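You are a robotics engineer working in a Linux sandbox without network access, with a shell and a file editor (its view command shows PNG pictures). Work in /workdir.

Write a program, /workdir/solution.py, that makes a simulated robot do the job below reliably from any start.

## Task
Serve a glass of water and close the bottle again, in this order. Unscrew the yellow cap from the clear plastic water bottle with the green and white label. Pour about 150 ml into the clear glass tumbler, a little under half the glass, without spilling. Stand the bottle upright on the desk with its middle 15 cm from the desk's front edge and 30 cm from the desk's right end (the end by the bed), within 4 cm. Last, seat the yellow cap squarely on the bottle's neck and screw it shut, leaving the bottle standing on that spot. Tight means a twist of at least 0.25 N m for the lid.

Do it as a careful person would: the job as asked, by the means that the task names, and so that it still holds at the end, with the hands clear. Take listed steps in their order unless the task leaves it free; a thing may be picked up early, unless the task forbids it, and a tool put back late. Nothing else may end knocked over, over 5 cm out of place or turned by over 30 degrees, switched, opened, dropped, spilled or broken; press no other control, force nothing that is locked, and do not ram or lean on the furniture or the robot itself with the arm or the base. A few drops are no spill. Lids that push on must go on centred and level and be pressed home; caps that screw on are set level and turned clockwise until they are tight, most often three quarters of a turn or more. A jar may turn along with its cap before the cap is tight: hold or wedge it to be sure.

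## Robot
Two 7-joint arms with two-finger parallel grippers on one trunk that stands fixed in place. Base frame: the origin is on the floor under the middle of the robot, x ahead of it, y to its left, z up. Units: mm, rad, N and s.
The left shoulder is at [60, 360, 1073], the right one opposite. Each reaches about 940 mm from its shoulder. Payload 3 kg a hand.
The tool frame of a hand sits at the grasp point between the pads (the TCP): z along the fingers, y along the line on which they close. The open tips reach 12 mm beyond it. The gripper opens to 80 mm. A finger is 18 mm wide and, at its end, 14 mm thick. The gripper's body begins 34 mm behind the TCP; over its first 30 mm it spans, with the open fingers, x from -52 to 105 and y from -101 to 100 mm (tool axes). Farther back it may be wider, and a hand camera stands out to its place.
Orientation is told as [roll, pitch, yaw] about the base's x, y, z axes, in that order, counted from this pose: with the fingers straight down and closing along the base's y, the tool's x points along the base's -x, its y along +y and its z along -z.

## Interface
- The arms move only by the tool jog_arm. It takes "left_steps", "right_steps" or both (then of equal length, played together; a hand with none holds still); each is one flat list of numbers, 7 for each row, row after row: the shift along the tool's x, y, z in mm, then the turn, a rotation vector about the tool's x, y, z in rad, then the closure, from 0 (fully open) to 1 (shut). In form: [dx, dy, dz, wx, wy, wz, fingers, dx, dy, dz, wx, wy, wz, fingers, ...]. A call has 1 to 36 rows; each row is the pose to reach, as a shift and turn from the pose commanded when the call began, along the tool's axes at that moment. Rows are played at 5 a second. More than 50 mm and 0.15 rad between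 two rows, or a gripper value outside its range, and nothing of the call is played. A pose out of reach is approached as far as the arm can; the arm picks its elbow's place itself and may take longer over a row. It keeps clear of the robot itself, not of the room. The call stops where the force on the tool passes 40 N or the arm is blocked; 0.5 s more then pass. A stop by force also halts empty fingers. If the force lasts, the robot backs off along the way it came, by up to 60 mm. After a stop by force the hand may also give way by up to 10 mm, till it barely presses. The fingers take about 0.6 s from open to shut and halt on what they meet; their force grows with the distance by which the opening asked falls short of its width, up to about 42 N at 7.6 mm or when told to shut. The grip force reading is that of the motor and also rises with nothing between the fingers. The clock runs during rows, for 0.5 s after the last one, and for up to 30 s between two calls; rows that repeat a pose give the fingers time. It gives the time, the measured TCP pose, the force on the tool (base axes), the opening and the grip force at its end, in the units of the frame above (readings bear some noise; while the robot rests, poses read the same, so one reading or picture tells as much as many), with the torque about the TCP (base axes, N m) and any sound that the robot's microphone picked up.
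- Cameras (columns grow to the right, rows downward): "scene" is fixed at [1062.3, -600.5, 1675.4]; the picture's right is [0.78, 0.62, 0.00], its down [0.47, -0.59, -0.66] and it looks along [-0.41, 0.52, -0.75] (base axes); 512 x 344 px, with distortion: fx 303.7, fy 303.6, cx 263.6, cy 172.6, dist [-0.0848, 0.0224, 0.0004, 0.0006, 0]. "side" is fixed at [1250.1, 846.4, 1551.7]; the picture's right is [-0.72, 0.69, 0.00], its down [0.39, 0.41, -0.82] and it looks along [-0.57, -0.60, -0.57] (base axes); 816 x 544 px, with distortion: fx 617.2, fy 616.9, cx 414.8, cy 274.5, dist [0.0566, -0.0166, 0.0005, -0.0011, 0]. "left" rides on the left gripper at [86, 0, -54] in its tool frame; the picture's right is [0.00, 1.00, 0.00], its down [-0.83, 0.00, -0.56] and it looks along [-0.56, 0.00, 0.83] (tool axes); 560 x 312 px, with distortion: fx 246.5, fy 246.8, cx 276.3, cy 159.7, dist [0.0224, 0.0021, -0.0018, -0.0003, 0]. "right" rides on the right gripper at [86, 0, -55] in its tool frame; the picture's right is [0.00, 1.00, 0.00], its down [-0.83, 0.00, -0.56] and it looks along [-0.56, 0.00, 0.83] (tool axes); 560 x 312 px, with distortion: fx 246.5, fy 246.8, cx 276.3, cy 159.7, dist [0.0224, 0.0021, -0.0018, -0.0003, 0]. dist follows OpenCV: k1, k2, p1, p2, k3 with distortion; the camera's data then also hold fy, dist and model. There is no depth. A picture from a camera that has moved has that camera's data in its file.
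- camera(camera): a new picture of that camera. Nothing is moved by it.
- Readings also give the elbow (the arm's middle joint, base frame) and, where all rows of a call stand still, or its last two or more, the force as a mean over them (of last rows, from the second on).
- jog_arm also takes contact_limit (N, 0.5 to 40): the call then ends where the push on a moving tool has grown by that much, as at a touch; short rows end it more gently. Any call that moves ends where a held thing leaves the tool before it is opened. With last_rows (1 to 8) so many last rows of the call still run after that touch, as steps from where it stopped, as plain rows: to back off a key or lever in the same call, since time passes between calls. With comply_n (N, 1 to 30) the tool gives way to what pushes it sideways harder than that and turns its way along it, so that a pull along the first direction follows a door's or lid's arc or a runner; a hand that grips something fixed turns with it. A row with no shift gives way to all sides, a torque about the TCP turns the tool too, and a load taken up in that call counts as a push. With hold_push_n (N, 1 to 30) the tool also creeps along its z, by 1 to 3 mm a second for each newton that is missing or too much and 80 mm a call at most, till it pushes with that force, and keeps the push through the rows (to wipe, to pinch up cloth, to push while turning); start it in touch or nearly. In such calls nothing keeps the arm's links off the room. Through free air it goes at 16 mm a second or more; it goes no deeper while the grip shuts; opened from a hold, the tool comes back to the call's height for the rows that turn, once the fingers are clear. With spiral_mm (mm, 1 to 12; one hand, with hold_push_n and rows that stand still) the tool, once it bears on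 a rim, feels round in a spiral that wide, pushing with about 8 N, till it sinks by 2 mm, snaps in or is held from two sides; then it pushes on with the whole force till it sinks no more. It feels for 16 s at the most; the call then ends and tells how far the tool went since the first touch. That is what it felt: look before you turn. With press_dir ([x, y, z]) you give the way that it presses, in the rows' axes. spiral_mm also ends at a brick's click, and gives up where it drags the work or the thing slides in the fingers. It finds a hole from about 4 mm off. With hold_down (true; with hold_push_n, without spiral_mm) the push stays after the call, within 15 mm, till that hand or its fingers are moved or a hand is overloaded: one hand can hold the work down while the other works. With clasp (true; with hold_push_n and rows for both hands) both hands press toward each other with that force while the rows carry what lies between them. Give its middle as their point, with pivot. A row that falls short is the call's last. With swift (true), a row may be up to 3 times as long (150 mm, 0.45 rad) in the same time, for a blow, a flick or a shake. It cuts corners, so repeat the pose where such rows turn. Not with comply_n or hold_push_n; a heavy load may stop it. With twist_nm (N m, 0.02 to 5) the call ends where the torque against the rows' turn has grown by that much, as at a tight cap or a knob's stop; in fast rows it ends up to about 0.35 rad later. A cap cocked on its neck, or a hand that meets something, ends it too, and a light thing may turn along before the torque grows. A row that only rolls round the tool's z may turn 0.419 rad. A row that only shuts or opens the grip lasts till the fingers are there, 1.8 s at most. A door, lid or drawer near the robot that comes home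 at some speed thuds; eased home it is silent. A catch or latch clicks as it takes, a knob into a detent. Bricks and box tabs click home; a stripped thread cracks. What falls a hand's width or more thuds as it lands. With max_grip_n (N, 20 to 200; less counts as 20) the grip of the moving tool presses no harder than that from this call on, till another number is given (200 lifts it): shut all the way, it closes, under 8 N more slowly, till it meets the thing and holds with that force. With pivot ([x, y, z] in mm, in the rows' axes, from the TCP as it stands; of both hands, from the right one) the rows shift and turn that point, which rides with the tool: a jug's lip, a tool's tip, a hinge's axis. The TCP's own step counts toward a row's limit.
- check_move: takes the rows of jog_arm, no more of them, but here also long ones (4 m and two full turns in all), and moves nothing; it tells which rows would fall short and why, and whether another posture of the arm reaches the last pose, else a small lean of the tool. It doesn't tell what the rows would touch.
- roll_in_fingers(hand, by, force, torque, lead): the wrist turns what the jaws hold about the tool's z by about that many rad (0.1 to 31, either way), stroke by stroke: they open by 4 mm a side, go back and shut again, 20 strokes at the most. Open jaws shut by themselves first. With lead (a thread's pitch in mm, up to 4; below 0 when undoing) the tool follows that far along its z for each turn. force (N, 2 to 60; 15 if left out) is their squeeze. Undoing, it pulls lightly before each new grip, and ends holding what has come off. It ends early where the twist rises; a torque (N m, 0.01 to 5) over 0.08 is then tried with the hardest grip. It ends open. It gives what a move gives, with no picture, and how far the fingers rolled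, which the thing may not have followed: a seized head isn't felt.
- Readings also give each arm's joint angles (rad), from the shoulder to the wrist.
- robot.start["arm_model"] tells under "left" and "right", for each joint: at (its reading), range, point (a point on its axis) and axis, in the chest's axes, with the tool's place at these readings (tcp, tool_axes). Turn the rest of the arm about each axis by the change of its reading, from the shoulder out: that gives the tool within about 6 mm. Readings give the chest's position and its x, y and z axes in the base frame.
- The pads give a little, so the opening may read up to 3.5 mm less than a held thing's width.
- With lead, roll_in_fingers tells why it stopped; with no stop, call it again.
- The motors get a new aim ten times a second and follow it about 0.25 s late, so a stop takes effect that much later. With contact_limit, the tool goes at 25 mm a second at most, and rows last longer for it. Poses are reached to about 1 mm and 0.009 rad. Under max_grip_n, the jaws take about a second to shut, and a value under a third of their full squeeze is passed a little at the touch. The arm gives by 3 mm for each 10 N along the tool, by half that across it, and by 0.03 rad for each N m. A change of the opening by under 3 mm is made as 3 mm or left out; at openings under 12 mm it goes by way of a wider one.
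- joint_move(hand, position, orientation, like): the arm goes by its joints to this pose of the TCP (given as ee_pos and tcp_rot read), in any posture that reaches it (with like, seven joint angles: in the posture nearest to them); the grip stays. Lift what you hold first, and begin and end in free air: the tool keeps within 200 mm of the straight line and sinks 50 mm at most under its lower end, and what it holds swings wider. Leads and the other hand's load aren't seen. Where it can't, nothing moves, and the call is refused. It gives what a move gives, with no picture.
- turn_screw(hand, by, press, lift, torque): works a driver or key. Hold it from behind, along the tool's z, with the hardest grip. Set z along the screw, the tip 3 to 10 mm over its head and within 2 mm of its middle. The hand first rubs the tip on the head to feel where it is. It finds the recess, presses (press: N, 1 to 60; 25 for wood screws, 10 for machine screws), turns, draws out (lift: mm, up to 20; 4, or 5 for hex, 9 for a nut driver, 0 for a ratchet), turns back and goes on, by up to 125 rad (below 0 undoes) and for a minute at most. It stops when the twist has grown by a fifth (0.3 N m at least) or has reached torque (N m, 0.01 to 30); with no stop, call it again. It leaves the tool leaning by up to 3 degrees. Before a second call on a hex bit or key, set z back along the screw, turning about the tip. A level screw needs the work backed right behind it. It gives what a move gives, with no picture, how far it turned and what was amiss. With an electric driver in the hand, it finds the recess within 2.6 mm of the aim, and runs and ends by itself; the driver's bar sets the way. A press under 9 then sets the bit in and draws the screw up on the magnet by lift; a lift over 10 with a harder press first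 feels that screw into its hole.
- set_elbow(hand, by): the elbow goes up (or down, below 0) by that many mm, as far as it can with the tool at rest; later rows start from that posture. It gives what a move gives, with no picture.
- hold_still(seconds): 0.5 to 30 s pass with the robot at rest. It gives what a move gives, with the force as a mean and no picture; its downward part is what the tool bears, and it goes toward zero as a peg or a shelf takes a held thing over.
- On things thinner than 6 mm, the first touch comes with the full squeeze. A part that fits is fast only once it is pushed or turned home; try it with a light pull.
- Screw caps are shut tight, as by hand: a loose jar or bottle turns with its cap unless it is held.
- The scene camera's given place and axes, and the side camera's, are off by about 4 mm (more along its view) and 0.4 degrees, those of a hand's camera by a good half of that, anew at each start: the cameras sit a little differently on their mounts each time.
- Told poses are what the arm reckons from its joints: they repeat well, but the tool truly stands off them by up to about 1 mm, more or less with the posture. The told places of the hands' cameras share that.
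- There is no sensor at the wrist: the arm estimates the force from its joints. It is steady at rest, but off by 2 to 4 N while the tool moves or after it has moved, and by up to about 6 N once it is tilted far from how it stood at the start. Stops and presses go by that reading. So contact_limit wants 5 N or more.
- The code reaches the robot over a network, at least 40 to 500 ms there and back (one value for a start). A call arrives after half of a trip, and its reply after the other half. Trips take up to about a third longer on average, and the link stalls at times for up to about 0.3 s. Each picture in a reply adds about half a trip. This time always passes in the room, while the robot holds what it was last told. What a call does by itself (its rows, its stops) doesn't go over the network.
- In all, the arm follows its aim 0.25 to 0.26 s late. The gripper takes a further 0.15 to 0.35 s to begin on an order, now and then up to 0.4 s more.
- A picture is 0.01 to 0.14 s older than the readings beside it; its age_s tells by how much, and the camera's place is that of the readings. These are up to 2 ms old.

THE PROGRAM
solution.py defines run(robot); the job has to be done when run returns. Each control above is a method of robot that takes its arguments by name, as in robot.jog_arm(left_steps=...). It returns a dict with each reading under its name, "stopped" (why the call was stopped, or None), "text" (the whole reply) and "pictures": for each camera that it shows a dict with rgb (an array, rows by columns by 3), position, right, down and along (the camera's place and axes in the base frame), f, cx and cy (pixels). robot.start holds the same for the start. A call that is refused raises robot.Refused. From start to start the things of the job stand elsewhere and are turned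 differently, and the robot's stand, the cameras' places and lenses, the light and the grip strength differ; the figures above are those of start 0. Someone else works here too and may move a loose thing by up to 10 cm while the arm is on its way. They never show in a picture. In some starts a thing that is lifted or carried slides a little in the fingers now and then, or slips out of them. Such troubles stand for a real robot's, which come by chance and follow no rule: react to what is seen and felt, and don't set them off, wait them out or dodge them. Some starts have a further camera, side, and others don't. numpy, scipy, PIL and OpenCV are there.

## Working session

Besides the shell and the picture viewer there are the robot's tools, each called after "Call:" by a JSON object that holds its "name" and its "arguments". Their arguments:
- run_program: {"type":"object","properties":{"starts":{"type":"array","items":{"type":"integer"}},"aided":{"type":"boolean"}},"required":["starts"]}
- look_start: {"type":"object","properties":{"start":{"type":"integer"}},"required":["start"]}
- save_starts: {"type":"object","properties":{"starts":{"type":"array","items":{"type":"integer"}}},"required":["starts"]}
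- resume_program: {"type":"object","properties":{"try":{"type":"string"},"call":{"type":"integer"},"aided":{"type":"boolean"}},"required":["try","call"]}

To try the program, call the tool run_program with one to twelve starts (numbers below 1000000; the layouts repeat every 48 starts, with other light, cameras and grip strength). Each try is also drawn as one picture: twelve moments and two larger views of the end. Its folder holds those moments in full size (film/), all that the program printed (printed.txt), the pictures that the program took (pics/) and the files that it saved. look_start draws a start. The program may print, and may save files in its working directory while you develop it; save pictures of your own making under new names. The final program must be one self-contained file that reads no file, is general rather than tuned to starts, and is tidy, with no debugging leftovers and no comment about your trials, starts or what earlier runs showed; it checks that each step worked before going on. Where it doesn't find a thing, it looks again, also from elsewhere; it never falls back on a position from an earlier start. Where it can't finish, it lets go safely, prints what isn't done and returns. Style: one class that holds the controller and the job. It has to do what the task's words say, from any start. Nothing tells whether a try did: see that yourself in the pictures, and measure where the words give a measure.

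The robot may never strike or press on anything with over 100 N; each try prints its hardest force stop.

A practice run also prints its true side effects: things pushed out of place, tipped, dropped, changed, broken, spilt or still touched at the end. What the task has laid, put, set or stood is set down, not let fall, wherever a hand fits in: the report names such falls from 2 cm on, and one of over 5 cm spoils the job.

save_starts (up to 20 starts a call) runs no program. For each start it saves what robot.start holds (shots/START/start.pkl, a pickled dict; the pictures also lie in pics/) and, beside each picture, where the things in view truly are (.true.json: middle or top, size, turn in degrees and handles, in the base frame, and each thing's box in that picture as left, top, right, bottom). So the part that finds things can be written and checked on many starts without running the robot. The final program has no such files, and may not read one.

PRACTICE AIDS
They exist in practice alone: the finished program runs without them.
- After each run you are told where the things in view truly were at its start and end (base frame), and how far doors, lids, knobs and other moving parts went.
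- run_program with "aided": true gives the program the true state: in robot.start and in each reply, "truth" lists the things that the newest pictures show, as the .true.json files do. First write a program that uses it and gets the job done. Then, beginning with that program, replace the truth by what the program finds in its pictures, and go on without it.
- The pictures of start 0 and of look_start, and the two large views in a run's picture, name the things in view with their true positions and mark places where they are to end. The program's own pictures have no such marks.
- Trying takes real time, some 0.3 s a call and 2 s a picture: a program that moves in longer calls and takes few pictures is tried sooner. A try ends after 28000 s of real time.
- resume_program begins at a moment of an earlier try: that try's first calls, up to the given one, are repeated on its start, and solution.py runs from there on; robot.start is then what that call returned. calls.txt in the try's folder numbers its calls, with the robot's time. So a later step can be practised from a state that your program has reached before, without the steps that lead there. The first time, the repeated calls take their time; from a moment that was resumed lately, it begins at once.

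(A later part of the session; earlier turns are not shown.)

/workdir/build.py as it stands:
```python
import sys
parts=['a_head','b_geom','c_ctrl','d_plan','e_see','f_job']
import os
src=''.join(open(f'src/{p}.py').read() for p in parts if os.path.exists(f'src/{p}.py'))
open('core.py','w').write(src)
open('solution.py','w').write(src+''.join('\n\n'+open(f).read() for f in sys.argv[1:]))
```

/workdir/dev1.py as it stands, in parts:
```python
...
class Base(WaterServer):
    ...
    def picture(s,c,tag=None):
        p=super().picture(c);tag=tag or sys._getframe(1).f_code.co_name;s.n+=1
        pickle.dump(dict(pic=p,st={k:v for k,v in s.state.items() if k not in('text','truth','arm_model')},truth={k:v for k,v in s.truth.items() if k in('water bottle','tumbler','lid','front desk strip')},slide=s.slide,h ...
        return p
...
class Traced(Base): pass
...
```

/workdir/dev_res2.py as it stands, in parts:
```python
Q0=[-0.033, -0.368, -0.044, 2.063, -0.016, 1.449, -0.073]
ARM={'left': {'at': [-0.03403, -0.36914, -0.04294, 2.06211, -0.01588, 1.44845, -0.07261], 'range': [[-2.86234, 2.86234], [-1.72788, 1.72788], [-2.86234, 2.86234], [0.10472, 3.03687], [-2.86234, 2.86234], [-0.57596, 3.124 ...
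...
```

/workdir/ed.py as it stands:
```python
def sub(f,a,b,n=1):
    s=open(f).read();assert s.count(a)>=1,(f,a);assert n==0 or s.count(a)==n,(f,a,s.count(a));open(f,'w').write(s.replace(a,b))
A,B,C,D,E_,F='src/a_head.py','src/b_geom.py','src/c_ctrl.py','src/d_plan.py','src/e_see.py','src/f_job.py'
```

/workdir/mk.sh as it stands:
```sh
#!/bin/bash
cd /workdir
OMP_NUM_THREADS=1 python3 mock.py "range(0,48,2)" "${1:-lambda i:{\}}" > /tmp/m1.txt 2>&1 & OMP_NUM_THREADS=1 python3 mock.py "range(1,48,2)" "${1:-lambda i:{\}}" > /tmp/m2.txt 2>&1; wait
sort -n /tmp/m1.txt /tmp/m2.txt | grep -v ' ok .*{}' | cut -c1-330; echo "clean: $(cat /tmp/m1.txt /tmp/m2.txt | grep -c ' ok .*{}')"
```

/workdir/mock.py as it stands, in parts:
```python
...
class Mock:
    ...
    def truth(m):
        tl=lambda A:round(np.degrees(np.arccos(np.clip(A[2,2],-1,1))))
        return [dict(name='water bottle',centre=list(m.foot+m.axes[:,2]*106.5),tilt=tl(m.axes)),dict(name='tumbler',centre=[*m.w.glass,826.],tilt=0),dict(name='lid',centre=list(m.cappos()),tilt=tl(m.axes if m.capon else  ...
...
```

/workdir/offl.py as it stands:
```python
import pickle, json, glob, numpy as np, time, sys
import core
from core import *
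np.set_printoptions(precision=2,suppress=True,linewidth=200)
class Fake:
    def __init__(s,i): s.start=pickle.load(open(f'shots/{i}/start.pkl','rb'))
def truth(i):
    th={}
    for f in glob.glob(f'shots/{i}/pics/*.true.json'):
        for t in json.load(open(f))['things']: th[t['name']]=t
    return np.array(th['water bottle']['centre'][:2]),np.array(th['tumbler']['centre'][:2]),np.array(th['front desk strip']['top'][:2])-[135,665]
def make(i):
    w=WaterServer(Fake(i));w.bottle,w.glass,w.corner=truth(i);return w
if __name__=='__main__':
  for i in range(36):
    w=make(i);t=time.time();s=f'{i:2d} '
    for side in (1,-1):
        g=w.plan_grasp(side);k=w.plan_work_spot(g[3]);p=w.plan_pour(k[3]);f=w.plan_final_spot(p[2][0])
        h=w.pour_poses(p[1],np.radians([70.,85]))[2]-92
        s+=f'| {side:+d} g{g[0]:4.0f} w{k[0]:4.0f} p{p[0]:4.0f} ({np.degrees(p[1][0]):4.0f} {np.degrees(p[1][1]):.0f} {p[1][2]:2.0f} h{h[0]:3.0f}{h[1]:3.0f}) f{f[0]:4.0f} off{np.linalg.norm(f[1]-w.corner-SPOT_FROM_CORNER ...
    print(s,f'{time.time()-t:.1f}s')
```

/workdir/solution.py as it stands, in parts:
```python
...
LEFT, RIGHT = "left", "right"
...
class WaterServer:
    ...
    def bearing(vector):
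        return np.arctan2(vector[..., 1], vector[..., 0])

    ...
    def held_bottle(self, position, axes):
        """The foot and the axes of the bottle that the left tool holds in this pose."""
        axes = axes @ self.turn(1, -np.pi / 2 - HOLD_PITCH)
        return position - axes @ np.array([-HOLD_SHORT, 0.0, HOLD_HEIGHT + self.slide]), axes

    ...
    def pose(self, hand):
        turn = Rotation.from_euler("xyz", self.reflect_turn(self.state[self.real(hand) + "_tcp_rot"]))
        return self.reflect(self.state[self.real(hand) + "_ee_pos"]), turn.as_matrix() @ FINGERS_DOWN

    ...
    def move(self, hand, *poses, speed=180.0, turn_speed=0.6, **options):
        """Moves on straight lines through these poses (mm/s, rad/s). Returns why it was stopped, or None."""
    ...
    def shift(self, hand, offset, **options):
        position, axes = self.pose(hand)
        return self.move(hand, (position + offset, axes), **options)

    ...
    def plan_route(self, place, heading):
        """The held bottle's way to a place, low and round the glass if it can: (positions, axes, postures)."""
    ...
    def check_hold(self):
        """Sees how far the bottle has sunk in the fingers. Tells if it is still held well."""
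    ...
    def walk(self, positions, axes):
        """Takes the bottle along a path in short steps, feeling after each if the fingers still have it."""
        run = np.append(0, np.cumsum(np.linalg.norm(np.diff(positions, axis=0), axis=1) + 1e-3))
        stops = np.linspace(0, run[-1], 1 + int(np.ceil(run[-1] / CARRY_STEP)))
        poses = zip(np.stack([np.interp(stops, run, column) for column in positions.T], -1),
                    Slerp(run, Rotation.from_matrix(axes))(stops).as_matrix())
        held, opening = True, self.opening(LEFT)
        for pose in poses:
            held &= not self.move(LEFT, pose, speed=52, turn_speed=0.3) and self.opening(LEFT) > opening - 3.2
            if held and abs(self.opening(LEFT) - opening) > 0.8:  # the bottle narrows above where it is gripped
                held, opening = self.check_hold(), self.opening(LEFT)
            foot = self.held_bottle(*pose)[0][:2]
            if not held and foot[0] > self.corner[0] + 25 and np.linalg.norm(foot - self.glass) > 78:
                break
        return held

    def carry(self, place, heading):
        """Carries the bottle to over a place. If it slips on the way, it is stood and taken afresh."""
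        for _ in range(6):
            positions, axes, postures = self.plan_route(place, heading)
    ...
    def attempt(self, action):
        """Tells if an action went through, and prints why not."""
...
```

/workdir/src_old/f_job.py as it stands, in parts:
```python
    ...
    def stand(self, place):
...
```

Call:
{"name": "resume_program", "arguments": {"try": "030_start168", "call": 40, "aided": true}}

```text
start 168: the program ran to its end; ended at 71 s after 13 calls; force stops 0; side effects: water is still touched; picture: runs/040_start168/film.png
truly, at the start (base frame, mm): water bottle middle [849.0, 185.0, 886.0], turned -90.0 degrees; tumbler middle [843.0, -82.0, 826.0], turned -55.0 degrees; front desk strip top [805.0, 185.0, 780.0], turned -90.0 degrees; lid middle [849.0, 185.0, 990.0], turned -90.0 degrees
truly, at the end (base frame, mm): water bottle middle [851.0, 190.0, 887.0], turned -89.0 degrees; tumbler middle [843.0, -82.0, 826.0], turned -55.0 degrees; front desk strip top [805.0, 185.0, 780.0], turned -90.0 degrees; lid middle [852.0, 190.0, 990.0], turned -89.0 degrees; near power lead middle [1036.0, 203.0, 786.0]; crumpled plastic bag middle [1046.0, 188.0, 784.0], its own corners [[959.0, 290.0, 787.0], [969.0, 102.0, 780.0], [1130.0, 84.0, 781.0], [1128.0, 283.0, 780.0]], 80% lying open; near lead plug middle [1059.0, 183.0, 800.0], turned 35.0 degrees; near lead connector middle [1104.0, 218.0, 789.0], turned -174.0 degrees; small bubble wrap scrap middle [1115.0, 245.0, 798.0], its own corners [[1061.0, 260.0, 790.0], [1096.0, 192.0, 809.0], [1168.0, 231.0, 787.0], [1131.0, 298.0, 783.0]], 95% lying open; near video lead plug middle [1137.0, 131.0, 788.0], turned 172.0 degrees; video lead middle [1107.0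, 4.0, 784.0]; far lead connector middle [1149.0, 99.0, 789.0], turned 178.0 degrees; far video lead plug middle [1165.0, 283.0, 787.0], turned -22.0 degrees; large bubble wrap middle [1133.0, 389.0, 805.0], its own corners [[980.0, 503.0, 842.0], [954.0, 322.0, 820.0], [1281.0, 254.0, 830.0], [1315.0, 472.0, 838.0]], 86% lying open; top paper sheet middle [1139.0, -36.0, 806.0], its own corners [[1024.0, 51.0, 794.0], [1044.0, -144.0, 796.0], [1254.0, -122.0, 817.0], [1233.0, 73.0, 815.0]], 100% lying open; middle paper sheet middle [1140.0, -35.0, 806.0], its own corners [[1022.0, 48.0, 794.0], [1048.0, -146.0, 797.0], [1257.0, -117.0, 817.0], [1231.0, 77.0, 815.0]], 100% lying open
truly, parts that move: lower blue folder cover turns from 0 (shut) to 178 (open) degrees: -0 at the start, -0 to -0 on the way, -0 at the end
foot [849.97 187.49 800.01] hold False 13.841666666666697 descent [849.96 187.43]
{'name': 'water bottle', 'centre': [851.0, 190.0, 887.0], 'size': [64.0, 64.0, 213.0], 'yaw': -89.0, 'tilt': 1, 'foot_top_z': [780.0, 994.0]} 56.6 [850.81 191.17]
```

Call:
{"name": "resume_program", "arguments": {"try": "030_start168", "call": 41, "aided": true}}

```text
start 168: the program ran to its end; ended at 72 s after 13 calls; force stops 0; side effects: water is still touched; picture: runs/041_start168/film.png
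truly, at the start (base frame, mm): water bottle middle [849.0, 185.0, 886.0], turned -90.0 degrees; tumbler middle [843.0, -82.0, 826.0], turned -55.0 degrees; front desk strip top [805.0, 185.0, 780.0], turned -90.0 degrees; lid middle [849.0, 185.0, 990.0], turned -90.0 degrees
truly, at the end (base frame, mm): water bottle middle [848.0, 186.0, 887.0], turned -90.0 degrees; tumbler middle [843.0, -82.0, 826.0], turned -55.0 degrees; front desk strip top [805.0, 185.0, 780.0], turned -90.0 degrees; lid middle [848.0, 186.0, 990.0], turned -90.0 degrees; near power lead middle [1036.0, 203.0, 786.0]; crumpled plastic bag middle [1046.0, 188.0, 784.0], its own corners [[959.0, 290.0, 787.0], [969.0, 102.0, 780.0], [1130.0, 84.0, 781.0], [1128.0, 283.0, 780.0]], 80% lying open; near lead plug middle [1059.0, 183.0, 800.0], turned 35.0 degrees; near lead connector middle [1104.0, 218.0, 789.0], turned -174.0 degrees; small bubble wrap scrap middle [1115.0, 245.0, 798.0], its own corners [[1061.0, 260.0, 790.0], [1096.0, 192.0, 809.0], [1168.0, 231.0, 787.0], [1131.0, 298.0, 783.0]], 95% lying open; near video lead plug middle [1137.0, 131.0, 788.0], turned 172.0 degrees; video lead middle [1107.0, 4.0, 784.0]; far lead connector middle [1149.0, 99.0, 789.0], turned 178.0 degrees; far video lead plug middle [1165.0, 283.0, 787.0], turned -22.0 degrees; large bubble wrap middle [1133.0, 389.0, 805.0], its own corners [[980.0, 503.0, 842.0], [954.0, 322.0, 820.0], [1281.0, 254.0, 830.0], [1315.0, 472.0, 838.0]], 86% lying open; top paper sheet middle [1139.0, -36.0, 806.0], its own corners [[1024.0, 51.0, 794.0], [1044.0, -144.0, 796.0], [1254.0, -122.0, 817.0], [1233.0, 73.0, 815.0]], 100% lying open; middle paper sheet middle [1140.0, -35.0, 806.0], its own corners [[1022.0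, 48.0, 794.0], [1048.0, -146.0, 797.0], [1257.0, -117.0, 817.0], [1231.0, 77.0, 815.0]], 100% lying open
truly, parts that move: lower blue folder cover turns from 0 (shut) to 178 (open) degrees: -0 at the start, -0 to -0 on the way, -0 at the end
foot [838.24 167.42 805.74] hold False 13.774999999999977 descent [838.46 167.57]
{'name': 'water bottle', 'centre': [848.0, 186.0, 887.0], 'size': [64.0, 64.0, 213.0], 'yaw': -90.0, 'tilt': 0, 'foot_top_z': [780.0, 993.0]} 56.3 [847.26 186.18]
```

Call:
{"name": "resume_program", "arguments": {"try": "030_start168", "call": 42, "aided": true}}

```text
start 168: the program ran to its end; ended at 71 s after 10 calls; force stops 0; side effects: water tipped; picture: runs/042_start168/film.png
truly, at the start (base frame, mm): water bottle middle [849.0, 185.0, 886.0], turned -90.0 degrees; tumbler middle [843.0, -82.0, 826.0], turned -55.0 degrees; front desk strip top [805.0, 185.0, 780.0], turned -90.0 degrees; lid middle [849.0, 185.0, 990.0], turned -90.0 degrees
truly, at the end (base frame, mm): water bottle middle [753.0, 107.0, 812.0], turned -53.0 degrees; tumbler middle [843.0, -82.0, 826.0], turned -55.0 degrees; near power lead middle [1036.0, 203.0, 786.0]; crumpled plastic bag middle [1046.0, 188.0, 784.0], its own corners [[959.0, 290.0, 787.0], [969.0, 102.0, 780.0], [1130.0, 84.0, 781.0], [1128.0, 283.0, 780.0]], 80% lying open; near lead plug middle [1059.0, 183.0, 800.0], turned 35.0 degrees; near lead connector middle [1104.0, 218.0, 789.0], turned -174.0 degrees; small bubble wrap scrap middle [1115.0, 245.0, 798.0], its own corners [[1061.0, 260.0, 790.0], [1096.0, 192.0, 809.0], [1168.0, 231.0, 787.0], [1131.0, 298.0, 783.0]], 95% lying open; near video lead plug middle [1137.0, 131.0, 788.0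], turned 172.0 degrees; video lead middle [1107.0, 4.0, 784.0]; far lead connector middle [1149.0, 99.0, 789.0], turned 178.0 degrees; far video lead plug middle [1165.0, 283.0, 787.0], turned -22.0 degrees; large bubble wrap middle [1133.0, 389.0, 805.0], its own corners [[980.0, 503.0, 842.0], [954.0, 322.0, 820.0], [1281.0, 254.0, 830.0], [1315.0, 472.0, 838.0]], 86% lying open; lower blue folder cover middle [1124.0, -113.0, 796.0], turned to -0.0 degrees (shut 0.0, open 178.0); lower blue folder middle [1123.0, -113.0, 794.0], turned -86.0 degrees; usb stick middle [1005.0, 537.0, 784.0], turned 110.0 degrees; bottom paper sheet middle [1138.0, -37.0, 805.0], its own corners [[1026.0, 53.0, 794.0], [1039.0, -142.0, 795.0], [1250.0, -128.0, 816.0], [1236.0, 68.0, 815.0]], 100% lying open
truly, parts that move: lower blue folder cover turns from 0 (shut) to 178 (open) degrees: -0 at the start, -0 to -0 on the way, -0 at the end
foot [823.84 144.63 806.99] hold False 0.0 descent [823.84 144.63]
Trouble: the bottle does not stand before the left hand.
{'name': 'water bottle', 'centre': [753.0, 107.0, 812.0], 'size': [64.0, 64.0, 213.0], 'yaw': -53.0, 'tilt': 90, 'foot_top_z': [767.0, 857.0]} 80.1 [823.84 144.63]
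```

```bash
cd /workdir && python3 - <<'EOF'
from ed import *
sub(F,'''        for pose in poses:
            held &= not self.move(LEFT, pose, speed=52, turn_speed=0.3) and self.opening(LEFT) > opening - 3.2
            if held and abs(self.opening(LEFT) - opening) > 0.8:  # the bottle narrows above where it is gripped
                held, opening = self.check_hold(), self.opening(LEFT)
            foot = self.held_bottle(*pose)[0][:2]
            if not held and foot[0] > self.corner[0] + 25 and np.linalg.norm(foot - self.glass) > 78:
                break
        return held
''','''        for pose in poses:
            before = self.held_bottle(*self.pose(LEFT))[0][:2]
            held &= not self.move(LEFT, pose, speed=52, turn_speed=0.3) and self.opening(LEFT) > opening - 3.2
            if held and abs(self.opening(LEFT) - opening) > 0.8:  # the bottle narrows above where it is gripped
                held, opening = self.check_hold(), self.opening(LEFT)
            halfway = (before + self.held_bottle(*self.pose(LEFT))[0][:2]) / 2
            if not held and halfway[0] > self.corner[0] + 25 and np.linalg.norm(halfway - self.glass) > 78:
                self.shift(LEFT, np.append(before - halfway, 0), speed=52)  # a bottle dragged on the desk leans less so
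                break
        return held
''')
EOF
python3 build.py && awk 'length>120' solution.py; ./mk.sh && ./mk.sh "lambda i:dict(bottle=3+i%9)"; ./mk.sh "lambda i:dict(slide=3+i%9)"
(head -3 dev_res2.py | grep -E '^(Q0|ARM)'; cat <<'EOF'
def run(robot):
    robot.start.setdefault('arm_model',ARM)
    s=Traced(robot)
    s.start_joints=np.array(Q0);s.corner=np.array([670.,-480]);s.glass=np.array([843.,-82]);s.cap=None
    f,A=s.held_bottle(*s.pose(LEFT));s.bottle=f[:2];s.heading=s.bearing(A[:,0]);s.holding=True;s.closure={LEFT:1.,RIGHT:0.}
    s.first_hold=np.array([6.0,0,0.])
    P,X,_=s.plan_route(f[:2]+[-90,-120],s.heading-0.3)
    print(s.walk(P[6:],X[6:]), s.opening(LEFT), s.truth['water bottle'])
    s.picture(LEFT);print(s.truth['water bottle'], s.opening(LEFT), s.bottle)
    s.attempt(s.regrip)
    s.picture(LEFT);print(s.truth['water bottle'], s.opening(LEFT), s.bottle)
EOF
) > dev_res3.py; grep -c . dev_res3.py; cut -c1-30 dev_res3.py | head -3; python3 build.py dev1.py dev_res3.py
```

```text
19 ok t=224 calls=134 cpu=6 vol=146 off=2 {'arms': (8, 'jog<unscrew')} 
42 ok t=249 calls=150 cpu=4 vol=144 off=4 {'bedge': (-23, 'jog<walk')} 
clean: 46
8 ok t=250 calls=156 cpu=4 vol=144 off=32 {'lbottle': (-34, 'jog<walk')} bottle fell 
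11 ok t=309 calls=185 cpu=5 vol=143 off=15 {'lbottle': (-31, 'jog<clear_left')} bottle fell Trouble: the bottle does not stand before the left hand. 
19 ok t=242 calls=149 cpu=4 vol=145 off=2 {'arms': (8, 'jog<unscrew')} bottle fell 
42 ok t=331 calls=198 cpu=6 vol=146 off=1 {'lbottle': (-28, 'jog<walk'), 'bedge': (-23, 'jog<walk')} bottle fell Trouble: the bottle does not stand before the left hand. 
clean: 44
19 ok t=240 calls=149 cpu=4 vol=145 off=2 {'arms': (8, 'jog<unscrew')} slid 
42 ok t=266 calls=165 cpu=5 vol=146 off=4 {'bedge': (-23, 'jog<walk')} slid 
clean: 46
13
Q0=[-0.033, -0.368, -0.044, 2.
ARM={'left': {'at': [-0.03403,
def run(robot):
```

Call:
{"name": "resume_program", "arguments": {"try": "030_start168", "call": 40, "aided": true}}

```text
start 168: the program ran to its end; ended at 73 s after 16 calls; force stops 0; side effects: water is still touched; picture: runs/043_start168/film.png
truly, at the start (base frame, mm): water bottle middle [849.0, 185.0, 886.0], turned -90.0 degrees; tumbler middle [843.0, -82.0, 826.0], turned -55.0 degrees; front desk strip top [805.0, 185.0, 780.0], turned -90.0 degrees; lid middle [849.0, 185.0, 990.0], turned -90.0 degrees
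truly, at the end (base frame, mm): water bottle middle [848.0, 184.0, 887.0], turned -93.0 degrees; tumbler middle [843.0, -82.0, 826.0], turned -55.0 degrees; front desk strip top [805.0, 185.0, 780.0], turned -90.0 degrees; lid middle [846.0, 183.0, 990.0], turned -93.0 degrees; near power lead middle [1036.0, 203.0, 786.0]; crumpled plastic bag middle [1046.0, 188.0, 784.0], its own corners [[959.0, 290.0, 787.0], [969.0, 102.0, 780.0], [1130.0, 84.0, 781.0], [1128.0, 283.0, 780.0]], 80% lying open; near lead plug middle [1059.0, 183.0, 800.0], turned 35.0 degrees; near lead connector middle [1104.0, 218.0, 789.0], turned -174.0 degrees; small bubble wrap scrap middle [1115.0, 245.0, 798.0], its own corners [[1061.0, 260.0, 790.0], [1096.0, 192.0, 809.0], [1168.0, 231.0, 787.0], [1131.0, 298.0, 783.0]], 95% lying open; near video lead plug middle [1137.0, 131.0, 788.0], turned 172.0 degrees; video lead middle [1107.0, 4.0, 784.0]; far lead connector middle [1149.0, 99.0, 789.0], turned 178.0 degrees; far video lead plug middle [1165.0, 283.0, 787.0], turned -22.0 degrees; large bubble wrap middle [1133.0, 389.0, 805.0], its own corners [[980.0, 503.0, 842.0], [954.0, 322.0, 820.0], [1281.0, 254.0, 830.0], [1315.0, 472.0, 838.0]], 86% lying open; top paper sheet middle [1139.0, -36.0, 806.0], its own corners [[1024.0, 51.0, 794.0], [1044.0, -144.0, 796.0], [1254.0, -122.0, 817.0], [1233.0, 73.0, 815.0]], 100% lying open; middle paper sheet middle [1140.0, -35.0, 806.0], its own corners [[1022.0, 48.0, 794.0], [1048.0, -146.0, 797.0], [1257.0, -117.0, 817.0], [1231.0, 77.0, 815.0]], 100% lying open
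truly, parts that move: lower blue folder cover turns from 0 (shut) to 178 (open) degrees: -0 at the start, -0 to -0 on the way, -0 at the end
False 51.9 {'name': 'water bottle', 'centre': [840.0, 173.0, 889.0], 'size': [64.0, 64.0, 213.0], 'yaw': -93.0, 'tilt': 9, 'foot_top_z': [777.0, 1001.0]}
{'name': 'water bottle', 'centre': [840.0, 173.0, 889.0], 'size': [64.0, 64.0, 213.0], 'yaw': -93.0, 'tilt': 9, 'foot_top_z': [777.0, 1001.0]} 51.9 [849.97 187.49]
{'name': 'water bottle', 'centre': [848.0, 184.0, 887.0], 'size': [64.0, 64.0, 213.0], 'yaw': -93.0, 'tilt': 1, 'foot_top_z': [779.0, 994.0]} 56.4 [846.3 183.9]
```

```bash
cd /workdir && sed -n '/__main__/,$p' mock.py; python3 - <<'EOF'
from offl import truth
import numpy as np
for i in range(48):
    b,g,c=truth(i); print(i,(b-c).round(),(g-c).round(),round(np.linalg.norm(b-g)),c)
EOF
```

```text
if __name__=='__main__':
    import io,contextlib
    os.makedirs('/tmp/mock',exist_ok=True)
    ev=eval(sys.argv[2]) if len(sys.argv)>2 else (lambda i:{})
    for i in eval(sys.argv[1]):
        src=open('core.py').read()+open('dev1.py').read().replace("open('log.txt'",f"open('/tmp/mock/log{i}.txt'").replace('class Traced(Base)','class Traced(SEE(Base))')
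        m=Mock(i,ev(i));t=time.time();S=dict(SEE=lambda c:seeing(m,c));exec(compile(src,'solution.py','exec'),S)
        w=S['Traced'](m);out=io.StringIO()
        try:
            with contextlib.redirect_stdout(out): w.serve()
            res='ok' if w.steps_done==4 and m.capon and not m.bheld and 'shows' not in out.getvalue() else 'FAIL';m.notes.append(out.getvalue().replace('\n',' '))
        except Exception as e: res='FAIL '+repr(e)+' @'+'<'.join(f'{f.name}:{f.lineno}' for f in traceback.extract_tb(e.__traceback__)[::-1][:4])
        m.note('off',-np.linalg.norm(m.foot[:2]-m.w.corner-SPOT_FROM_CORNER));m.note('vol',-abs(m.vol-150))
        lim=dict(capnear=70,ldesk=3,rdesk=-3,lglass=3,rglass=3,arms=9,bglass=5,lbottle=-6,rbottle=-6 if any(k[1] and v.any() for k,v in w.mount_error.items()) else 2,lmiss=-2,rmiss=-2,swingmiss=-2,capedge=20,capglass=40,drop=-4,capdrop=-14,capaim=-4,off=-32,vol=-18,bedge=-20)
        print(i,res,*((m.w.corner,(m.bottle-m.w.corner).round(),(m.w.glass-m.w.corner).round()) if i>47 else ()),f't={m.t:.0f} calls={m.calls} cpu={time.time()-t:.0f} vol={m.vol:.0f} off={-m.worst["off"][0]}',{k:v for k,v in m.worst.items() if v[0]<lim[k]},*m.notes,flush=True)
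0 [166. 777.] [253. 285.] 500 [ 570. -530.]
1 [213. 937.] [ 30. 360.] 605 [ 620. -480.]
2 [ 36. 754.] [191. 500.] 298 [ 620. -480.]
3 [ 44. 948.] [245. 418.] 567 [ 620. -480.]
4 [ 41. 745.] [ 96. 485.] 266 [ 670. -480.]
5 [ 67. 698.] [100. 460.] 240 [ 620. -480.]
6 [ 93. 717.] [ 85. 487.] 230 [ 620. -480.]
7 [160. 972.] [ 95. 676.] 303 [ 570. -430.]
8 [ 45. 633.] [191. 522.] 183 [ 670. -530.]
9 [ 52. 783.] [132. 544.] 252 [ 620. -480.]
10 [213. 560.] [107. 513.] 116 [ 620. -530.]
11 [ 35. 635.] [101. 500.] 150 [ 670. -480.]
12 [ 29. 751.] [ 70. 452.] 302 [ 620. -480.]
13 [225. 694.] [214. 417.] 277 [ 570. -530.]
14 [ 92. 656.] [ 49. 541.] 123 [ 620. -530.]
15 [ 65. 701.] [220. 677.] 157 [ 670. -430.]
16 [212. 781.] [ 77. 508.] 305 [ 620. -430.]
17 [ 166. 1011.] [249. 498.] 520 [ 620. -530.]
18 [203. 602.] [148. 465.] 148 [ 620. -480.]
19 [ 26. 606.] [159. 510.] 164 [ 620. -480.]
20 [240. 855.] [162. 444.] 418 [ 620. -530.]
21 [ 62. 640.] [188. 635.] 126 [ 670. -430.]
22 [133. 847.] [184. 431.] 419 [ 570. -430.]
23 [176. 806.] [ 77. 491.] 330 [ 620. -480.]
24 [179. 665.] [173. 398.] 267 [ 670. -480.]
25 [211. 732.] [260. 459.] 277 [ 570. -480.]
26 [132. 801.] [167. 446.] 357 [ 570. -480.]
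27 [158. 746.] [145. 589.] 158 [ 620. -480.]
28 [195. 928.] [251. 416.] 515 [ 620. -530.]
29 [ 79. 748.] [158. 612.] 157 [ 620. -480.]
30 [161. 792.] [ 67. 502.] 305 [ 620. -430.]
31 [111. 809.] [ 51. 460.] 354 [ 620. -480.]
32 [158. 742.] [145. 542.] 200 [ 570. -430.]
33 [154. 717.] [244. 436.] 295 [ 670. -480.]
34 [151. 999.] [131. 416.] 583 [ 620. -530.]
35 [ 55. 772.] [199. 458.] 345 [ 620. -480.]
36 [194. 526.] [ 83. 598.] 132 [ 620. -480.]
37 [207. 791.] [ 77. 714.] 151 [ 620. -430.]
38 [220. 701.] [ 74. 193.] 529 [ 620. -480.]
39 [203. 812.] [ 74. 661.] 199 [ 570. -430.]
40 [129. 802.] [112. 665.] 138 [ 570. -430.]
41 [173. 840.] [191. 504.] 336 [ 670. -480.]
42 [ 42. 728.] [ 67. 521.] 209 [ 620. -430.]
43 [120. 817.] [210. 485.] 344 [ 570. -430.]
44 [ 45. 883.] [150. 801.] 133 [ 670. -480.]
45 [ 82. 641.] [169. 512.] 156 [ 620. -480.]
46 [155. 544.] [249. 299.] 262 [ 670. -480.]
47 [155. 919.] [ 61. 595.] 337 [ 620. -430.]
```

```bash
cd /workdir && python3 build.py && OMP_NUM_THREADS=1 python3 mock.py "[8,11]" "lambda i:dict(bottle=3+i%9)" && sed -n 1,60p /tmp/mock/log8.txt | cut -c1-200 | grep -v see_; sed -n 1,45p /tmp/mock/log11.txt | cut -c1-200 | grep -v see_
```

```text
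8 ok t=250 calls=156 cpu=5 vol=144 off=32 {'lbottle': (-34, 'jog<walk')} bottle fell 
11 ok t=309 calls=185 cpu=6 vol=143 off=15 {'lbottle': (-31, 'jog<clear_left')} bottle fell Trouble: the bottle does not stand before the left hand. 
survey t=0
  find_glass t=9.1
  #0 find_glass -> True 
take_bottle t=17.5
  #0 plan_grasp -> (31.49, -0.94, [ 0.1 -0.2 -0.1  2.5  1.8  1.  -2.3], [ 0.2  0.6  0.   2.   2.3  1.  -2.7]) 
  #0 plan_pour -> (11.00, [-0.8  1.4  0. ], ..) 
  #0 plan_stand -> (6.00, [ 795.5 -209.9], -1.13, [ 0.9  1.5 -0.8  0.6  2.6  0.7 -1.9]) 
  #0 plan_grasp -> (18.11, 0.08, [ 2.5  0.9 -2.   2.4 -1.8  0.1 -3.6], [ 1.4  1.  -1.   1.9 -2.3  0.5 -3. ]) 
  #0 plan_pour -> (10.41, [-0.2  1.6 14. ], ..) 
  #0 plan_stand -> (-54.22, [ 788.2 -204.6], -0.45, [ 0.8  1.3 -0.4  0.6 -2.2  0.2 -3.6]) 
  #0 plan_grasp -> (31.49, -0.94, [ 0.1 -0.2 -0.1  2.5  1.8  1.  -2.3], [ 0.2  0.6  0.   2.   2.3  1.  -2.7]) 
  #0 sight_bottle -> True true [np.float64(715.0), np.float64(103.0), np.float64(886.5)] 0 own [712.4 101.6]
  #0 sight_bottle -> True true [np.float64(715.0), np.float64(103.0), np.float64(886.5)] 0 own [713.1 101.6]
  #0 sight_bottle -> True true [np.float64(715.0), np.float64(103.0), np.float64(886.5)] 0 own [713.8 100.7]
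  #0 sight_held_bottle -> ([ 4.9 -0.5 -0. ], 0.80) open 58.0 true [-1.1  2.2 -0. ] 0
#0 plan_stand -> (31.49, [723.1  13.7], -0.95, [ 0.3  0.7  0.1  1.8  2.4  0.9 -2.7]) 
#0 plan_stand -> (31.49, [723.1  13.7], -0.95, [ 0.3  0.7  0.1  1.8  2.4  0.9 -2.7]) 
carry t=34.3 [723.1  13.7] -0.95
  #0 sight_held_bottle -> ([ 4.9 -0.5 -0. ], 0.80) open 58.0 true [-1.1  2.2 -0. ] 0
#0 carry -> True 
set_down t=43.3
centre_over_cap t=46.0
#0 centre_over_cap -> [724.9  16. ] err [-0.89 -4.28  0.  ]
unscrew t=53.3 [724.9  16. ]
   >> t 81.7 it has come off its thread and is still held L [721.0, 17.0, 906.0] 51.0 R [724.8, 16.0, 1001.5] 31.0
lay_cap_aside t=85.1 top
  put_cap_down t=85.1 [ 768.1 -406.3]
  #0 put_cap_down -> True 
pour t=94.4
  #0 plan_pour -> (11.00, [-0.9  1.4  0. ], ..) 
  carry t=94.4 [764.2 -66.2] -0.89
    #0 sight_held_bottle -> ([-82.9  18.7 -20.1], 0.20) open 51.0 true [-88.9  21.1 -20.1] 0
    regrip t=104.0
      set_down t=104.0
      #0 sight_bottle -> False true [np.float64(724.4841247588997), np.float64(15.989632051062252), np.float64(886.4999996438659)] 0 own [764.5 -66.2]
      #0 sight_bottle -> True true [np.float64(724.4841247588997), np.float64(15.989632051062252), np.float64(886.4999996438659)] 0 own [723.4  14. ]
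      #0 sight_bottle -> True true [np.float64(724.4841247588997), np.float64(15.989632051062252), np.float64(886.4999996438659)] 0 own [723.7  14. ]
      #0 sight_held_bottle -> ([ 5.  -0.6 -0. ], 0.80) open 58.0 true [-1.   1.8 -0. ] 0
survey t=0
  find_glass t=9.1
  #0 find_glass -> True 
take_bottle t=19.1
  #0 plan_grasp -> (31.49, -0.87, [-0.  -0.3 -0.1  2.5  1.8  1.  -2.3], [ 0.1  0.5  0.   2.1  2.3  1.  -2.7]) 
  #0 plan_pour -> (11.00, [-1.1  1.4  0. ], ..) 
  #0 plan_stand -> (16.48, [ 808.  -170.7], -1.09, [ 0.6  1.3  0.1  0.8  2.   0.6 -2.2]) 
  #0 plan_grasp -> (17.71, 0.15, [-0.7 -1.   1.1  2.5 -1.8  0.1 -3.6], [-1.7 -0.9  2.1  2.  -2.3  0.5 -3. ]) 
  #0 plan_pour -> (10.59, [-0.2  1.6 14. ], ..) 
  #0 plan_stand -> (10.64, [ 805.  -161.5], -0.31, [-2.2 -1.3  2.4  0.8 -1.9  0.2 -3.6]) 
  #0 plan_grasp -> (31.49, -0.87, [-0.  -0.3 -0.1  2.5  1.8  1.  -2.3], [ 0.1  0.5  0.   2.1  2.3  1.  -2.7]) 
  #0 sight_bottle -> True true [np.float64(705.0), np.float64(155.0), np.float64(886.5)] 0 own [706.5 156.8]
  #0 sight_bottle -> True true [np.float64(705.0), np.float64(155.0), np.float64(886.5)] 0 own [706.8 156.9]
  #0 sight_bottle -> True true [np.float64(705.0), np.float64(155.0), np.float64(886.5)] 0 own [707.3 157.2]
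  #0 sight_held_bottle -> ([ 6.2 -0.6  0. ], 0.80) open 58.0 true [ 0.2 -3.3  0. ] 0
#0 plan_stand -> (20.08, [727.7 -89.2], -1.06, [ 0.4  0.8  0.1  1.6  2.3  0.8 -2.7]) 
#0 plan_stand -> (20.08, [727.7 -89.2], -1.06, [ 0.4  0.8  0.1  1.6  2.3  0.8 -2.7]) 
carry t=35.9 [727.7 -89.2] -1.06
  regrip t=54.6
    set_down t=54.6
    #0 sight_bottle -> False true [np.float64(688.4228115955085), np.float64(107.90414935761528), np.float64(886.4999989595226)] 0 own [697.8 -55.9]
    #0 sight_bottle -> False true [np.float64(688.4228115955085), np.float64(107.90414935761528), np.float64(886.4999989595226)] 0 own [697.8 -55.9]
clear_right t=62.5
  park_right t=62.5
clear_left t=65.0
survey t=71.0
  find_glass t=86.0
```

```bash
cd /workdir && python3 - <<'EOF'
from ed import *
sub(F,'''        held, opening = True, self.opening(LEFT)
        for pose in poses:
            before = self.held_bottle(*self.pose(LEFT))[0][:2]
            held &= not self.move(LEFT, pose, speed=52, turn_speed=0.3) and self.opening(LEFT) > opening - 3.2
            if held and abs(self.opening(LEFT) - opening) > 0.8:  # the bottle narrows above where it is gripped
                held, opening = self.check_hold(), self.opening(LEFT)
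            halfway = (before + self.held_bottle(*self.pose(LEFT))[0][:2]) / 2
            if not held and halfway[0] > self.corner[0] + 25 and np.linalg.norm(halfway - self.glass) > 78:
                self.shift(LEFT, np.append(before - halfway, 0), speed=52)  # a bottle dragged on the desk leans less so
                break
        return held
''','''        held, opening = True, self.opening(LEFT)
        for pose in poses:
            before = self.held_bottle(*self.pose(LEFT))[0][:2]
            stopped = self.move(LEFT, pose, speed=52, turn_speed=0.3)
            narrowing = opening - self.opening(LEFT)  # the bottle tapers above where it is gripped
            held = held and not stopped and narrowing < 3.2 and (abs(narrowing) < 0.8 or self.check_hold())
            halfway = (before + self.held_bottle(*self.pose(LEFT))[0][:2]) / 2
            on_desk = halfway[0] > self.corner[0] + (25 if narrowing < 2 else 10)
            if not held and on_desk and np.linalg.norm(halfway - self.glass) > 78:
                self.shift(LEFT, np.append(before - halfway, 0), speed=52)  # rights a bottle that was dragged
                break
        return held
''')
sub(F,'''"""Takes the bottle along a path in short steps, feeling after each if the fingers still have it."""''','''"""Takes the bottle along a path in short steps. Tells if it stayed put; if not, ends where it can stand."""''')
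EOF
python3 build.py && awk 'length>120' solution.py; ./mk.sh && ./mk.sh "lambda i:dict(bottle=3+i%9)"; cp solution.py final_v4.py; grep -n "def walk" -A20 solution.py
```

```text
19 ok t=224 calls=134 cpu=4 vol=146 off=2 {'arms': (8, 'jog<unscrew')} 
42 ok t=249 calls=150 cpu=4 vol=144 off=4 {'bedge': (-23, 'jog<walk')} 
clean: 46
8 ok t=250 calls=156 cpu=4 vol=144 off=32 {'lbottle': (-34, 'jog<walk')} bottle fell 
19 ok t=242 calls=149 cpu=5 vol=145 off=2 {'arms': (8, 'jog<unscrew')} bottle fell 
42 ok t=266 calls=164 cpu=5 vol=146 off=3 {'bedge': (-23, 'jog<walk')} bottle fell 
clean: 45
1243:    def walk(self, positions, axes):
1244-        """Takes the bottle along a path in short steps. Tells if it stayed put; if not, ends where it can stand."""
1245-        run = np.append(0, np.cumsum(np.linalg.norm(np.diff(positions, axis=0), axis=1) + 1e-3))
1246-        stops = np.linspace(0, run[-1], 1 + int(np.ceil(run[-1] / CARRY_STEP)))
1247-        poses = zip(np.stack([np.interp(stops, run, column) for column in positions.T], -1),
1248-                    Slerp(run, Rotation.from_matrix(axes))(stops).as_matrix())
1249-        held, opening = True, self.opening(LEFT)
1250-        for pose in poses:
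1251-            before = self.held_bottle(*self.pose(LEFT))[0][:2]
1252-            stopped = self.move(LEFT, pose, speed=52, turn_speed=0.3)
1253-            narrowing = opening - self.opening(LEFT)  # the bottle tapers above where it is gripped
1254-            held = held and not stopped and narrowing < 3.2 and (abs(narrowing) < 0.8 or self.check_hold())
1255-            halfway = (before + self.held_bottle(*self.pose(LEFT))[0][:2]) / 2
1256-            on_desk = halfway[0] > self.corner[0] + (25 if narrowing < 2 else 10)
1257-            if not held and on_desk and np.linalg.norm(halfway - self.glass) > 78:
1258-                self.shift(LEFT, np.append(before - halfway, 0), speed=52)  # rights a bottle that was dragged
1259-                break
1260-        return held
1261-
1262-    def carry(self, place, heading):
1263-        """Carries the bottle to over a place. If it slips on the way, it is stood and taken afresh."""
```

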